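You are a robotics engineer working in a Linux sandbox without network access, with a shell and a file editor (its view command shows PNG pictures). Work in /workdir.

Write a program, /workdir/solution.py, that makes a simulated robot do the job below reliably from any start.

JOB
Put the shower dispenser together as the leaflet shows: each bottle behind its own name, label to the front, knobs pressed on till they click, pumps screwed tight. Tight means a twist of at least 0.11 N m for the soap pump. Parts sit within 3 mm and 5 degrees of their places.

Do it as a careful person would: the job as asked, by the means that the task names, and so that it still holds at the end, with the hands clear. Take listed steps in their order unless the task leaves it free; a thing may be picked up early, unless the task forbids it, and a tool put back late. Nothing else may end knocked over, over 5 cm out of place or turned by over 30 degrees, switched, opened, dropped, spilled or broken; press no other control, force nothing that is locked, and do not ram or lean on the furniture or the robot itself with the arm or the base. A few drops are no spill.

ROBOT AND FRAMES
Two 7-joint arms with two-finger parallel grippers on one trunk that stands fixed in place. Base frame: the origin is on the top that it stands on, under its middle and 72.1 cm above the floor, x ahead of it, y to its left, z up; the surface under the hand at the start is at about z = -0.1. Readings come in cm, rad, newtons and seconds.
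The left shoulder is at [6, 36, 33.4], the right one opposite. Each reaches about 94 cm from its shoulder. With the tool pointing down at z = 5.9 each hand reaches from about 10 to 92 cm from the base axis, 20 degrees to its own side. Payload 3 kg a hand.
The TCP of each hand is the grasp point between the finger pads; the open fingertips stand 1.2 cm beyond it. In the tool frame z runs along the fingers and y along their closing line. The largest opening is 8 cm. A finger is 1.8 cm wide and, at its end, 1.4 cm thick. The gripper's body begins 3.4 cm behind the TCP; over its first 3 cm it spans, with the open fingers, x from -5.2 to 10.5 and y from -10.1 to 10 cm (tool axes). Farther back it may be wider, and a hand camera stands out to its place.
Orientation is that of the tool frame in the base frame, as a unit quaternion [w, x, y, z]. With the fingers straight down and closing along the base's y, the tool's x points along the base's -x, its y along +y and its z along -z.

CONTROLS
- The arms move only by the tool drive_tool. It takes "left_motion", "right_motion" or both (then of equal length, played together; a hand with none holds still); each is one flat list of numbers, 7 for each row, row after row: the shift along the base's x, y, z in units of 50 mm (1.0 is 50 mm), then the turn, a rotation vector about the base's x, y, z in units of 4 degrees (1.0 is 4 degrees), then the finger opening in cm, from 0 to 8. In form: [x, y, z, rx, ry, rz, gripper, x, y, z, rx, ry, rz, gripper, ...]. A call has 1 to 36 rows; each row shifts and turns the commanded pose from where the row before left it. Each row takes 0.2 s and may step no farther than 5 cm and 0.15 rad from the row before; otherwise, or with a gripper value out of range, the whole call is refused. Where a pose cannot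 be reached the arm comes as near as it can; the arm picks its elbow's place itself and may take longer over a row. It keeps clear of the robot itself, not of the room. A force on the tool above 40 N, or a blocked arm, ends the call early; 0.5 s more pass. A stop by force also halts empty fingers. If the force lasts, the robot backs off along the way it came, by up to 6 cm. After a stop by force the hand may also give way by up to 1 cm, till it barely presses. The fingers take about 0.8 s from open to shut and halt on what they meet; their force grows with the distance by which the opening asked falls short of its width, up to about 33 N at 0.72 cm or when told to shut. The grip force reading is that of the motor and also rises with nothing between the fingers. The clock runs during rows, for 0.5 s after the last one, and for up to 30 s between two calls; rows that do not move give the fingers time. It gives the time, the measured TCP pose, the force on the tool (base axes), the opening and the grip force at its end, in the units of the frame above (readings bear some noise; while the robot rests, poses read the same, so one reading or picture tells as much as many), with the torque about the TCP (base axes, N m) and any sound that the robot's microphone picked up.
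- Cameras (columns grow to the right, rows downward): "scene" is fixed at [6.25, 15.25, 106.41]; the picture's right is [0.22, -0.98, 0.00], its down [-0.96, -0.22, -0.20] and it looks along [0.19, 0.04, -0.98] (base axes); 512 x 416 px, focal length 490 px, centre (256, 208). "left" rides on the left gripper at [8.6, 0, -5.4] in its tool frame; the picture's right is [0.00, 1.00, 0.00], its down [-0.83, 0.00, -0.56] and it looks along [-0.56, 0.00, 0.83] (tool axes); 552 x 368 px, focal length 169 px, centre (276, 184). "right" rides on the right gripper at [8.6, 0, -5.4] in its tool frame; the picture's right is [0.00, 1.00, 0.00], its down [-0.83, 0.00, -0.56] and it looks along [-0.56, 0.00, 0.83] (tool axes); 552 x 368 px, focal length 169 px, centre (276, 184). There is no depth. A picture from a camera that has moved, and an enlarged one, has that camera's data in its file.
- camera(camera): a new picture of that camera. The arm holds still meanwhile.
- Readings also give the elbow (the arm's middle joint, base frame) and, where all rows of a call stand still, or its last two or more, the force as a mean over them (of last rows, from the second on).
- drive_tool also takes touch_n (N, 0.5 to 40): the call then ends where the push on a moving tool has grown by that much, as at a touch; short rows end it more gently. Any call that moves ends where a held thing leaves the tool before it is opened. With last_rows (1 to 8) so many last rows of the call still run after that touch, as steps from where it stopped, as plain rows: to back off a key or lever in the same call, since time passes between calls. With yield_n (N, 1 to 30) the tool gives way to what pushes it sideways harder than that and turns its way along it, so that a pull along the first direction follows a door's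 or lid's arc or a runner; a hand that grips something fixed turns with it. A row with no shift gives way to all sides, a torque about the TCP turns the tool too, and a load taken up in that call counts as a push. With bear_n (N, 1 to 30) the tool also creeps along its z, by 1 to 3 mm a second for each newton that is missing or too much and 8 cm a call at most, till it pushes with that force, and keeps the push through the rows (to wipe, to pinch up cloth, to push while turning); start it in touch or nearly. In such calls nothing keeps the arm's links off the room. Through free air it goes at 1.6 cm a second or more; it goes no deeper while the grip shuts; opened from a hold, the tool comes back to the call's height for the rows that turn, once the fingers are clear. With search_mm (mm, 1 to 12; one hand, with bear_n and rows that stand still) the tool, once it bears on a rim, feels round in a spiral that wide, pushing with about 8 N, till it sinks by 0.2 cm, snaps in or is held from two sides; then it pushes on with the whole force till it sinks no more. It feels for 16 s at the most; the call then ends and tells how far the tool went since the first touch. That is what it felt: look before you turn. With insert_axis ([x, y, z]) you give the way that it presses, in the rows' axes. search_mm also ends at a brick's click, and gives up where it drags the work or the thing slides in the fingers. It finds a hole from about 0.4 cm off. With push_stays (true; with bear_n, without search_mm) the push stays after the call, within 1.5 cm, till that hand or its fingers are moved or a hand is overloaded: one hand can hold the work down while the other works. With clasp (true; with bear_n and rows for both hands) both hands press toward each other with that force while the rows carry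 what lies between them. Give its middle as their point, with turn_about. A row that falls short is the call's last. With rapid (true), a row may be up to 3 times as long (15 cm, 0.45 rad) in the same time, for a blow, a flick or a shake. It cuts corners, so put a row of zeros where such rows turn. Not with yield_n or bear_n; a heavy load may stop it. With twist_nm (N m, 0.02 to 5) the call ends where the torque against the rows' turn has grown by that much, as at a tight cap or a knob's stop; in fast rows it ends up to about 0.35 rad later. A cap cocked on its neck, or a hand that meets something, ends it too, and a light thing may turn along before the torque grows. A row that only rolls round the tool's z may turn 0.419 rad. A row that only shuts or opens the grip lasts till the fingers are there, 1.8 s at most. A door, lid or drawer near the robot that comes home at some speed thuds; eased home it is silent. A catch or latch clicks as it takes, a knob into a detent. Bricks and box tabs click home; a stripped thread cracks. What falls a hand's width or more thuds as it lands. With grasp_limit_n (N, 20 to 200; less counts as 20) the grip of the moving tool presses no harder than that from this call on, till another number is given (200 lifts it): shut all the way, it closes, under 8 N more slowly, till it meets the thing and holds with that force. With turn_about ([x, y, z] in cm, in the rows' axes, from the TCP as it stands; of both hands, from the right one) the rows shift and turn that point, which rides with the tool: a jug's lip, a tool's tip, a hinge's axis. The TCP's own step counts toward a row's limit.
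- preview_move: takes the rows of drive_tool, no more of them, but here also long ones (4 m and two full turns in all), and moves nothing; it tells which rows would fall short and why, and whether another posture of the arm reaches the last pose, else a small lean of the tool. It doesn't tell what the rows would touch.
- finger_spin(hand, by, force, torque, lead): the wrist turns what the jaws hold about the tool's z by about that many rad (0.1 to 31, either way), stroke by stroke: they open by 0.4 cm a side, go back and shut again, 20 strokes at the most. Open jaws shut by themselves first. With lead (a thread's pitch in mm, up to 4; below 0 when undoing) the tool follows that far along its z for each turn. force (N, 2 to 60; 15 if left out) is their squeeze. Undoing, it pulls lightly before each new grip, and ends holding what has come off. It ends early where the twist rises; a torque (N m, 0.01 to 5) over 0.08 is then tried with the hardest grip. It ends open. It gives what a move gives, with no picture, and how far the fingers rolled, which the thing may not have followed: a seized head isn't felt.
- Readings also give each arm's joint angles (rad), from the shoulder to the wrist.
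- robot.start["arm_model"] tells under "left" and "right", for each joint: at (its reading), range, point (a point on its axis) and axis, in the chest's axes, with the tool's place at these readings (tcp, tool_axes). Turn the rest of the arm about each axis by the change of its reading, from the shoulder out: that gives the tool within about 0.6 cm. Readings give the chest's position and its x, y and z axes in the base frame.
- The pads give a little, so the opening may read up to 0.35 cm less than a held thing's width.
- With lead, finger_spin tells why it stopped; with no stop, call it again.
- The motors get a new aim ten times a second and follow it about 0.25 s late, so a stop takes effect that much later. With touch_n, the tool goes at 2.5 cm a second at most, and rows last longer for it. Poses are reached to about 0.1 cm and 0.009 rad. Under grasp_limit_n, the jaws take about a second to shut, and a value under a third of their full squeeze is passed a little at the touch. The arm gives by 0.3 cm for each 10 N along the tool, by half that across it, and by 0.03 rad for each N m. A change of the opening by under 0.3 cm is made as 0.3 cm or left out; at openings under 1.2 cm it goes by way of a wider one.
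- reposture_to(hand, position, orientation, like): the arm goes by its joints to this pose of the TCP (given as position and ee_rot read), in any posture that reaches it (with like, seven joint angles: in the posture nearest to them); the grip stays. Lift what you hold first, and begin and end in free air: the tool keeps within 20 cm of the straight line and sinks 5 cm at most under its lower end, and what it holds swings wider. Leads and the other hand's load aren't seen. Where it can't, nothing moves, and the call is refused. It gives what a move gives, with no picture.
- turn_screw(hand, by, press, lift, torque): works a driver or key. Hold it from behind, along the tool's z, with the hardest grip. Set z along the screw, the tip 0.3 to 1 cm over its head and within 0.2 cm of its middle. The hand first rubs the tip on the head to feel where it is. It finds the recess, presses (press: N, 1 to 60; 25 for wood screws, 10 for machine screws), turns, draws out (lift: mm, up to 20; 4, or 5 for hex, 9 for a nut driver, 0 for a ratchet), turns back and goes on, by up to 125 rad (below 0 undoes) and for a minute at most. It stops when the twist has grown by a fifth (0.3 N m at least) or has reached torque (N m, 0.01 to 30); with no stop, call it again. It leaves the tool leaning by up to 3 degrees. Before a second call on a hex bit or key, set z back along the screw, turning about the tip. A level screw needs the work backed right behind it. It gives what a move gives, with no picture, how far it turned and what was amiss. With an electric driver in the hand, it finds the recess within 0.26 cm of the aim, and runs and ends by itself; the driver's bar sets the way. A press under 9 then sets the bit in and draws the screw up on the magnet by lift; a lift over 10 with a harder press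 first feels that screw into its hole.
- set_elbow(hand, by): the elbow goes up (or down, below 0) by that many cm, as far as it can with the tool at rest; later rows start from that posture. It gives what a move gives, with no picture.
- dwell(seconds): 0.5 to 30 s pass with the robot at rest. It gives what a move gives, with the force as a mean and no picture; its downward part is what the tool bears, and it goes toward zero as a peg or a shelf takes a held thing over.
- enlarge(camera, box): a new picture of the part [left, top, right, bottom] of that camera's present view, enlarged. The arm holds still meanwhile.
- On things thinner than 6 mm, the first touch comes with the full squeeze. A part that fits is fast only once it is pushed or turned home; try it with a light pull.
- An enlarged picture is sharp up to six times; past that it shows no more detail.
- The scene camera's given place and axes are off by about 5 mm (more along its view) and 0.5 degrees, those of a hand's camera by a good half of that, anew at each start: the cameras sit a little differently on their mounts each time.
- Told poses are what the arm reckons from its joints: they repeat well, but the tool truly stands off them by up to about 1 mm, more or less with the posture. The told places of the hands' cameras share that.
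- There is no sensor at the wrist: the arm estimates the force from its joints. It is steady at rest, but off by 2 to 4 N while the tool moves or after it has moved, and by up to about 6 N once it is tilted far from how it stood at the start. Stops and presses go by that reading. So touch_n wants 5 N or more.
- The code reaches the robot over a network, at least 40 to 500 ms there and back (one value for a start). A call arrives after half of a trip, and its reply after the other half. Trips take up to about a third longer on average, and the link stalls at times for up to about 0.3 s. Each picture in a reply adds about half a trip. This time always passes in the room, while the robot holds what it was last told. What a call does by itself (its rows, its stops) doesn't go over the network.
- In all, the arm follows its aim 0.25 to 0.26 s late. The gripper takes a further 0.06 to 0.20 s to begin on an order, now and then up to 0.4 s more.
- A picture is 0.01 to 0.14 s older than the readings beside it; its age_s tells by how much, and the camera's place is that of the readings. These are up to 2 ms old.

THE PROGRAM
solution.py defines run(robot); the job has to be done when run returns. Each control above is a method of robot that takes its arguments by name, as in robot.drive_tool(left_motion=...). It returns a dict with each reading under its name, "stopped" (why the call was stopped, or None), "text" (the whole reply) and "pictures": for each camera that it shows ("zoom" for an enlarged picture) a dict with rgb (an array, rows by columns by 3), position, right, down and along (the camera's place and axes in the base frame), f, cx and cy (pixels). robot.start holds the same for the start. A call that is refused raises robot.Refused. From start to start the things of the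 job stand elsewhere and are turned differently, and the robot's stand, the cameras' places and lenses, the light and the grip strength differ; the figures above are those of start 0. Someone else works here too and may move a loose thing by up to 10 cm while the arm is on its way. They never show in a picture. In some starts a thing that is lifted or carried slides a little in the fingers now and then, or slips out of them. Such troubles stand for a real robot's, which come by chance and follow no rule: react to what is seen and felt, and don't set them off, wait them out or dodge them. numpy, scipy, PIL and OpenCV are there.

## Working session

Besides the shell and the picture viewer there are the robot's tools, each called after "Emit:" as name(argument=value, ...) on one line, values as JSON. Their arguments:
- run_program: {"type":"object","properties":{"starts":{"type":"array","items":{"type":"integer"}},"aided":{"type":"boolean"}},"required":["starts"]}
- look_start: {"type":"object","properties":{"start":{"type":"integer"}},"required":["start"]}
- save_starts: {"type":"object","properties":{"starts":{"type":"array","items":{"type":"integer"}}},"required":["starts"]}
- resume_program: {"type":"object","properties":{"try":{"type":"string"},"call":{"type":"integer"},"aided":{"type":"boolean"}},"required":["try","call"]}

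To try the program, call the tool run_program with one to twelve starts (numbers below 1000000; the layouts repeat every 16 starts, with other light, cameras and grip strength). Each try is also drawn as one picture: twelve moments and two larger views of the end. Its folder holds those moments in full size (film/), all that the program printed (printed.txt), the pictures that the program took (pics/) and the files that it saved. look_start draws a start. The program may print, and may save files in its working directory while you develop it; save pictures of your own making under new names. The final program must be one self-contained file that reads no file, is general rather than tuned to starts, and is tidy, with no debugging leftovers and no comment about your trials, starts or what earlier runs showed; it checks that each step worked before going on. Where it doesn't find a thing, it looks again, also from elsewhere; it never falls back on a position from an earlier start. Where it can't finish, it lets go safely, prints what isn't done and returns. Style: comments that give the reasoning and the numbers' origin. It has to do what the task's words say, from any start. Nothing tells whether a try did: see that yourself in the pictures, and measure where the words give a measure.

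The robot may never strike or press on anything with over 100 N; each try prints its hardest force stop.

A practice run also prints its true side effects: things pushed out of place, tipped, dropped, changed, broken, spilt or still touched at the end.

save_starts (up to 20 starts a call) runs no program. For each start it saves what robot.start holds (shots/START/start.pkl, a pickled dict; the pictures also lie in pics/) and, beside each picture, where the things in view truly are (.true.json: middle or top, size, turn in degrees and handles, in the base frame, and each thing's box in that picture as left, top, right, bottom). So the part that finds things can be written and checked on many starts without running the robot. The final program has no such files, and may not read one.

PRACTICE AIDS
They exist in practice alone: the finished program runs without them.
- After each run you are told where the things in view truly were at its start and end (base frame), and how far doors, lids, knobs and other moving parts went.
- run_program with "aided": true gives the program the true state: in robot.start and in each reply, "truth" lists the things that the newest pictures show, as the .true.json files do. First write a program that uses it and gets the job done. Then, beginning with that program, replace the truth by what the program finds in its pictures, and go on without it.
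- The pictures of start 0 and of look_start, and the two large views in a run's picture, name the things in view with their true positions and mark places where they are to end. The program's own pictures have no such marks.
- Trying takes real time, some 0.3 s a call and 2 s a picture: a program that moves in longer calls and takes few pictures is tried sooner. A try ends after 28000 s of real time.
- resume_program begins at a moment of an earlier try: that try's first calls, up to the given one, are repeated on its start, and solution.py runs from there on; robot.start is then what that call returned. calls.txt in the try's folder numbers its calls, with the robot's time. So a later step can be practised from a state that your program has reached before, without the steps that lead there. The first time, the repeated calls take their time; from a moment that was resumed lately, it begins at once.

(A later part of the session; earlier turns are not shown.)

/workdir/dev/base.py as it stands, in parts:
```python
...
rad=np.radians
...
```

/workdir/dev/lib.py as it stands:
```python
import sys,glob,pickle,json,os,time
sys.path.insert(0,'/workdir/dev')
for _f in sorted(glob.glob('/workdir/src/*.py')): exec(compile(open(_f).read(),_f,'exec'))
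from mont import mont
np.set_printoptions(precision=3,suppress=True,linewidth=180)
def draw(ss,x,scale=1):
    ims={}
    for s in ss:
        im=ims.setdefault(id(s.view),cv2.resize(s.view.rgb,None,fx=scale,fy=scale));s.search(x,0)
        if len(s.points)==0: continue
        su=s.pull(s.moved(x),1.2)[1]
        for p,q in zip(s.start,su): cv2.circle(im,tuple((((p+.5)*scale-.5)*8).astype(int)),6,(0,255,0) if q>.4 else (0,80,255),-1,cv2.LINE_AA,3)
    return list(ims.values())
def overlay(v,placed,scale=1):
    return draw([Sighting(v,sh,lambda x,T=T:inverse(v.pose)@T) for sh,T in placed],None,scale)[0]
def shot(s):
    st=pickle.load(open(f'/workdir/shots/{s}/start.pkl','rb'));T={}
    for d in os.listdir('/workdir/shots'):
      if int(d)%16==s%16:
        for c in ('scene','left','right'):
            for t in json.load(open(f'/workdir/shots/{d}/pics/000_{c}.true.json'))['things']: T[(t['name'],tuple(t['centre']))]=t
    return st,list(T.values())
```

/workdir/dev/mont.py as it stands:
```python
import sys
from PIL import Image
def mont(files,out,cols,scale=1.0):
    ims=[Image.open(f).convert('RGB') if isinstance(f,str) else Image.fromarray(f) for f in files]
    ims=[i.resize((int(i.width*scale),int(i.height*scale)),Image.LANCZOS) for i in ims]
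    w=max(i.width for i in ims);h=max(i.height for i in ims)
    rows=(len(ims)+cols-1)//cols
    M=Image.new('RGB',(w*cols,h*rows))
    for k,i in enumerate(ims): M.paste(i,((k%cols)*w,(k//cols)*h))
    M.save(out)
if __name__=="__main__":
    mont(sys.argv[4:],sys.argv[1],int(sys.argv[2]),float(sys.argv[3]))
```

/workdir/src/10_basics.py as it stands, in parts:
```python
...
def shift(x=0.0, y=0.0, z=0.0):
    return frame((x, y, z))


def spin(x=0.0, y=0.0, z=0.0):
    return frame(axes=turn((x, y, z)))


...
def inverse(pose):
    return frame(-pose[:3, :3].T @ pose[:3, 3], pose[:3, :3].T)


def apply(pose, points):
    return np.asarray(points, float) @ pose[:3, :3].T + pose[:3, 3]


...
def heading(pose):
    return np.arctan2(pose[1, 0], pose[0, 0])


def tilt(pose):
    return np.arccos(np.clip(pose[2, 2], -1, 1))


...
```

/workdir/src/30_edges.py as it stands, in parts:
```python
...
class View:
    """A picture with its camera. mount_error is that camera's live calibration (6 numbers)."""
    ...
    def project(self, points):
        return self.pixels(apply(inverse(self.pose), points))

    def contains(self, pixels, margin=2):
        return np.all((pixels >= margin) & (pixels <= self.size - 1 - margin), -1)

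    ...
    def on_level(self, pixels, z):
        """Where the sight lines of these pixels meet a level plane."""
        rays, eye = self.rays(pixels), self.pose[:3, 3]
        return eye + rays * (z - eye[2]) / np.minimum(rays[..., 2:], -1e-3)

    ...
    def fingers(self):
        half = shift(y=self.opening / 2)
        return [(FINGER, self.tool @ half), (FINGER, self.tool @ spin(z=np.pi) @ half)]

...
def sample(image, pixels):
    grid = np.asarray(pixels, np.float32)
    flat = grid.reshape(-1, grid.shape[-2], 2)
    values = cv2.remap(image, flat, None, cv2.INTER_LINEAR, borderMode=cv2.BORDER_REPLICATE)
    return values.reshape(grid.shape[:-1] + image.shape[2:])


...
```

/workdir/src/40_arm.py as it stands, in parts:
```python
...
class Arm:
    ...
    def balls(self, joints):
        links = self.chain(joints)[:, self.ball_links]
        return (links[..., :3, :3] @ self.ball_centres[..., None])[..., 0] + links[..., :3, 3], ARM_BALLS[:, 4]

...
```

```bash
cd /workdir; cat > src/50_find.py <<'E'
# ---------------------------------------------------------------------------
# Finding things by colour and outline
# ---------------------------------------------------------------------------

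# Hues as (log red/green, log green/blue). Taken against the wooden top they hardly change with
# the light or the camera.
WOOD_HUE = np.array([0.34, 0.44])
HUES = {"wood": (0, 0), "grey": (-0.27, -0.33), "teal": (-0.85, -0.33), "pink": (0.22, -0.45), "orange": (0.3, 0.12)}
BOTTLE_COLOURS = ("teal", "pink", "orange")
TABLE_WIDE, TABLE_DEEP = 152, 83


class Colours:
    """How much each pixel of a picture looks like wood, a bottle, a pale part or a dark one (0 to 1)."""

    def __init__(self, rgb):
        logs = np.log(cv2.GaussianBlur(rgb.astype(np.float32), (0, 0), 0.8) + 4)
        light, hue = logs.mean(2), logs[..., :2] - logs[..., 1:]
        wood_hue, wood_light = WOOD_HUE, np.median(light)
        for within in (0.17, 0.08):
            wood = np.linalg.norm(hue[::3, ::3] - wood_hue, axis=2) < within
            if wood.mean() > 0.03:
                wood_hue, wood_light = np.median(hue[::3, ::3][wood], 0), np.median(light[::3, ::3][wood])
        away = np.array([np.sum((hue - np.float32(wood_hue + h)) ** 2, 2) for h in HUES.values()])
        odds = np.exp((away.min(0) - away) / 0.02)
        self.maps = dict(zip(HUES, odds / odds.sum(0)))
        light = light - wood_light
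        self.maps["pale"] = self.maps["grey"] * np.clip((light + 0.4) / 0.3, 0, 1)
        # Near black the hue is mostly noise and reflection.
        self.maps["dark"] = np.maximum(self.maps["grey"] * np.clip((0.2 - light) / 0.3, 0, 1),
                                       np.clip((-0.8 - light) / 0.3, 0, 1))
        self.maps["print"] = 1 - self.maps["wood"]

    def __getitem__(self, name):
        return self.maps[name]


class Thing:
    """Something on the table. pose is None as long as it isn't known where it is."""

    def __init__(self, name, shape, colour, rests, period=2 * np.pi):
        self.name, self.shape, self.colour = name, shape, colour
        self.rests = rests          # the ways it can lie on the table, the usual one first
        self.period = period        # the turn about its z after which its outline is the same
        self.pose = None
        self.fitted = False         # it is in its place in the dispenser

    @property
    def middle(self):
        return apply(self.pose, self.shape.middle)

    def corners(self):
        return apply(self.pose, self.shape.corners)


def outline(shape, to_pixels, size):
    """The shape's filled outline, as far as it has the part's colour."""
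    mask = np.zeros(size, np.uint8)
    for index, solid in enumerate(shape.solids[:4] if shape is PUMP else shape.solids):
        corners = np.clip(to_pixels(solid) * 8, -1e5, 1e5).round().astype(np.int32)
        is_hole = shape is BAR and index > 0
        cv2.fillConvexPoly(mask, cv2.convexHull(corners), int(not is_hole), shift=3)
    return mask


def rim_around(mask, width):
    width = max(2, int(round(width)))
    grown = cv2.dilate(mask, cv2.getStructuringElement(cv2.MORPH_ELLIPSE, (2 * width + 1,) * 2))
    return grown - mask


def covered(view, placed):
    """The pixels that these (shape, pose) pairs take up, with a little to spare."""
    mask = np.zeros(view.rgb.shape[:2], np.uint8)
    for shape, pose in placed:
        to_camera = inverse(view.pose) @ pose
        for solid in shape.solids:
            points = apply(to_camera, solid)
            front, behind = points[points[:, 2] >= 1], points[points[:, 2] < 1]
            if len(front):
                cuts = behind[:, None] + (front - behind[:, None]) \
                    * ((1 - behind[:, None, 2:]) / (front[:, 2:] - behind[:, None, 2:]))
                pixels = view.pixels(np.vstack([front, cuts.reshape(-1, 3)]))
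                cv2.fillConvexPoly(mask, cv2.convexHull(np.clip(pixels, -3e4, 3e4).round().astype(np.int32)), 1)
    return cv2.dilate(mask, np.ones((5, 5), np.uint8)) > 0


def robot_pixels(view, fixed, balls):
    """The pixels that show the robot itself."""
    own = [(PALM, view.tool), *view.fingers()] if view.opening is not None else []
    mask = covered(view, fixed + own).astype(np.uint8)
    for centre, radius in zip(apply(inverse(view.pose), balls[0]), balls[1]):
        if centre[2] > radius + 2:
            # Off the picture's middle a ball's image is drawn out.
            size = (radius + 0.7) * view.f * np.linalg.norm(centre) / centre[2] ** 2
            cv2.circle(mask, tuple(int(v) for v in view.pixels(centre)), int(size), 1, -1)
    return mask > 0


def likeness(view, thing, pose, hidden):
    """The thing's colour inside its outline less that around it, and the share of it that is in sight."""
    middle = apply(inverse(view.pose) @ pose, thing.shape.middle)
    corners = view.project(apply(pose, thing.shape.corners))
    if middle[2] < 2:
        return 0.0, 0.0
    width = 0.5 * view.f / middle[2]
    low = np.maximum(corners.min(0) - width - 3, -view.size)
    high = np.minimum(corners.max(0) + width + 3, 2 * view.size)
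    if np.any(high - low < 3):
        return 0.0, 0.0
    step = max(1.0, width / 4)
    grid = np.dstack(np.meshgrid(np.arange(low[0], high[0], step), np.arange(low[1], high[1], step)))
    inside = outline(thing.shape, lambda solid: (view.project(apply(pose, solid)) - low) / step, grid.shape[:2])
    seen = view.contains(grid, 0) & (sample(hidden.astype(np.uint8), grid) == 0)
    colour = sample(view.colours[thing.colour], grid)
    within, around = colour[(inside > 0) & seen], colour[(rim_around(inside, width / step) > 0) & seen]
    if len(within) < 6:
        return 0.0, 0.0
    return float(within.mean() - around.sum() / (len(around) + 1)), len(within) / inside.sum()


def search_view(view, thing, rest, level, hidden, headings=None):
    """(score, pose) wherever the thing's outline, lying this way on the table, matches its colour."""
    shape = thing.shape
    body = apply(rest, np.vstack(shape.solids[:4]) if shape is PUMP else shape.corners)
    z = level + (0 if shape in (CADDY, LEAFLET) else (body[:, 2].min() + body[:, 2].max()) / 2)
    size = np.linalg.norm(body[:, :2], axis=1).max()
    cell = float(np.clip(size / 22, 0.2, 1.0))
    if headings is None:
        period = thing.period if tilt(rest) < 0.1 else 2 * np.pi
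        headings = np.linspace(0, period, int(np.ceil(period * (4 + size / 3))) or 1, endpoint=False)
    colour = np.where(hidden, np.float32(0.4), view.colours[thing.colour])
    marked = cv2.morphologyEx((colour > 0.6).astype(np.uint8), cv2.MORPH_OPEN, np.ones((3, 3), np.uint8))
    spots = view.on_level(np.argwhere(marked)[::2, ::-1], z)
    eye = view.pose[:3, 3]
    spots = spots[np.linalg.norm(spots - eye, axis=1) < 2.6 * (eye[2] - z)]
    # The outline changes with the direction of sight, so it is drawn anew for each tile of the table.
    tile = max(8, size)
    tiles, counts = np.unique(np.round(spots[:, :2] / tile), axis=0, return_counts=True)
    found = []
    for x, y in tiles[counts >= 3] * tile:
        def flatten(points):
            return ((eye + (points - eye) * (z - eye[2]) / np.minimum(points[:, 2:] - eye[2], -3))[:, :2]
                    - (x, y)) / cell

        poses = [shift(x, y, level) @ spin(z=angle) @ rest for angle in headings]
        half = int(min(max(np.abs(flatten(apply(pose @ inverse(rest), body))).max() for pose in poses) + 5, 70))
        reach = int(tile / 2 / cell) + 2
        steps = np.arange(-half - reach, half + reach + 1) * cell
        pixels = view.project(np.stack(np.broadcast_arrays(x + steps, y + steps[:, None], z), 2))
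        patch = np.where(view.contains(pixels, 0), sample(colour, pixels), np.float32(0.4))
        scores = []
        for pose in poses:
            inside = outline(shape, lambda solid: flatten(apply(pose, solid)) + half, (2 * half + 1,) * 2)
            around = rim_around(inside, 0.7 / cell)
            pattern = np.float32(inside / max(inside.sum(), 1) - around / max(around.sum(), 1))
            scores.append(cv2.matchTemplate(patch, pattern, cv2.TM_CCORR))
        best, which = np.max(scores, 0), np.argmax(scores, 0)
        for row, column in np.argwhere((best == ndimage.maximum_filter(best, 11)) & (best > 0.3)):
            if 0 < row < 2 * reach and 0 < column < 2 * reach:
                found.append((best[row, column],
                              shift((column - reach) * cell, (row - reach) * cell) @ poses[which[row, column]]))
    return sorted(found, key=lambda entry: -entry[0])


def find_table(views):
    """The table's pose: origin in the middle of its far edge, x into the wall behind it."""
    span = np.arange(-150, 150.0)
    evidence = np.zeros((2, len(span), len(span)), np.float32)
    for view in views:
        points = np.stack(np.broadcast_arrays(span[:, None], span, 0), 2)
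        pixels = view.project(points)
        seen = view.contains(pixels) & (sample(view.robot.astype(np.uint8), pixels) == 0)
        evidence = np.maximum(evidence, [seen * sample(view.colours["wood"], pixels), seen])
    wood = ndimage.binary_opening(evidence[0] > 0.6, iterations=2).astype(np.float32)
    other = np.float32(evidence[1] * (1 - wood))
    best = (-np.inf, None)
    for degrees in np.arange(-80, 80.1, 0.5):
        matrix = cv2.getRotationMatrix2D((150, 150), -degrees, 1)
        wood_sum, other_sum = (cv2.integral(cv2.warpAffine(layer, matrix, wood.shape)) for layer in (wood, other))
        # Sums over everything short of a far edge (rows) and between two side edges (columns).
        wood_sum, other_sum = (total[:, TABLE_WIDE:] - total[:, :-TABLE_WIDE] for total in (wood_sum, other_sum))
        on_top = wood_sum - 0.7 * other_sum
        # The floor is wooden too, so wood may go on at the near edge, but not into the walls.
        score = on_top[TABLE_DEEP:] - on_top[:-TABLE_DEEP] + 1.5 * (wood_sum[TABLE_DEEP:] - wood.sum())
        row, column = np.unravel_index(score.argmax(), score.shape)
        if score[row, column] > best[0]:
            best = score[row, column], spin(z=rad(degrees)) @ shift(span[0] + row + TABLE_DEEP - 0.5,
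                                                                    span[0] + column + TABLE_WIDE / 2 - 0.5)
    return best[1]


E
cat > dev/t2.py <<'E'
from lib import *
ims=[];res={}
for s in sorted(map(int,os.listdir('shots')),key=lambda s:(s%16,s)):
    st,T=shot(s);V=[]
    b=[Arm(st,h).balls(st[h+'_joint angles']) for h in HANDS];balls=(np.vstack([x[0][0] for x in b]),np.hstack([x[1] for x in b]))
    for c,p in st['pictures'].items():
        v=View(p,c,np.zeros(6),None if c=='scene' else 8);v.colours=Colours(v.rgb)
        v.robot=robot_pixels(v,[(FOOT,shift(6,36)),(FOOT,shift(6,-36)),(STAND,shift()),(BOOM,BOOM_POSE)],balls);V.append(v)
    t=time.time();P=find_table(V);B=inverse(P)
    res.setdefault(s%16,[]).append(f"{np.degrees(heading(P)):.1f} far{-apply(B,[6,0,0])[0]:.0f} L{76-apply(B,[6,36,0])[1]:.0f} R{76+apply(B,[6,-36,0])[1]:.0f}")
    if s<16: res[s].append('barYaw %d'%([t['yaw'] for t in T if 'pump' in t['name']][0]+90))
for k,r in res.items(): print(k,' | '.join(r))
E
time python3 dev/t2.py
```

```text
0 6.0 far73 L64 R16 | barYaw 6 | 6.0 far72 L63 R17 | 6.0 far72 L65 R15 | 6.5 far72 L64 R16 | 5.5 far72 L67 R13 | 5.5 far73 L63 R17
1 0.0 far68 L62 R18 | barYaw -1 | -0.5 far68 L63 R17 | 0.0 far68 L62 R18 | 0.0 far70 L64 R16 | 0.0 far68 L62 R18
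2 5.0 far70 L18 R62 | barYaw 6 | 6.0 far70 L18 R62 | 6.5 far70 L16 R64
3 1.5 far72 L16 R64 | barYaw 1 | 1.5 far71 L14 R66
4 -5.0 far73 L24 R56 | barYaw -5 | -5.5 far73 L26 R54 | -5.5 far74 L25 R55
5 -3.5 far68 L20 R60 | barYaw -3 | -3.0 far67 L17 R63 | -3.0 far67 L20 R60
6 0.0 far70 L28 R52 | barYaw 0 | 1.0 far70 L28 R52 | 0.0 far70 L28 R52
7 -3.0 far66 L20 R60 | barYaw -2 | -1.5 far66 L17 R63 | -2.0 far67 L19 R61
8 4.0 far69 L21 R59 | barYaw 4 | 4.5 far68 L23 R57
9 42.5 far51 L29 R70 | barYaw 43 | 42.5 far51 L28 R71 | 43.0 far50 L29 R70 | 42.5 far50 L29 R70 | 43.0 far51 L26 R73 | 42.0 far52 L29 R70
10 -7.0 far72 L28 R52 | barYaw -6 | -6.0 far72 L26 R54
11 -2.5 far73 L23 R57 | barYaw -3 | -2.5 far72 L24 R56 | -2.5 far73 L23 R57 | -3.0 far73 L23 R57 | -3.0 far73 L24 R56 | -3.0 far73 L24 R56
12 0.0 far72 L28 R52 | barYaw 0 | 0.0 far72 L28 R52
13 2.5 far69 L19 R61 | barYaw 3 | 3.5 far68 L19 R61
14 6.0 far67 L23 R57 | barYaw 5 | 5.5 far68 L23 R57
15 6.0 far70 L19 R61 | barYaw 6 | 6.0 far70 L18 R62
real	0m21.726s
user	0m21.738s
sys	0m0.160s
```

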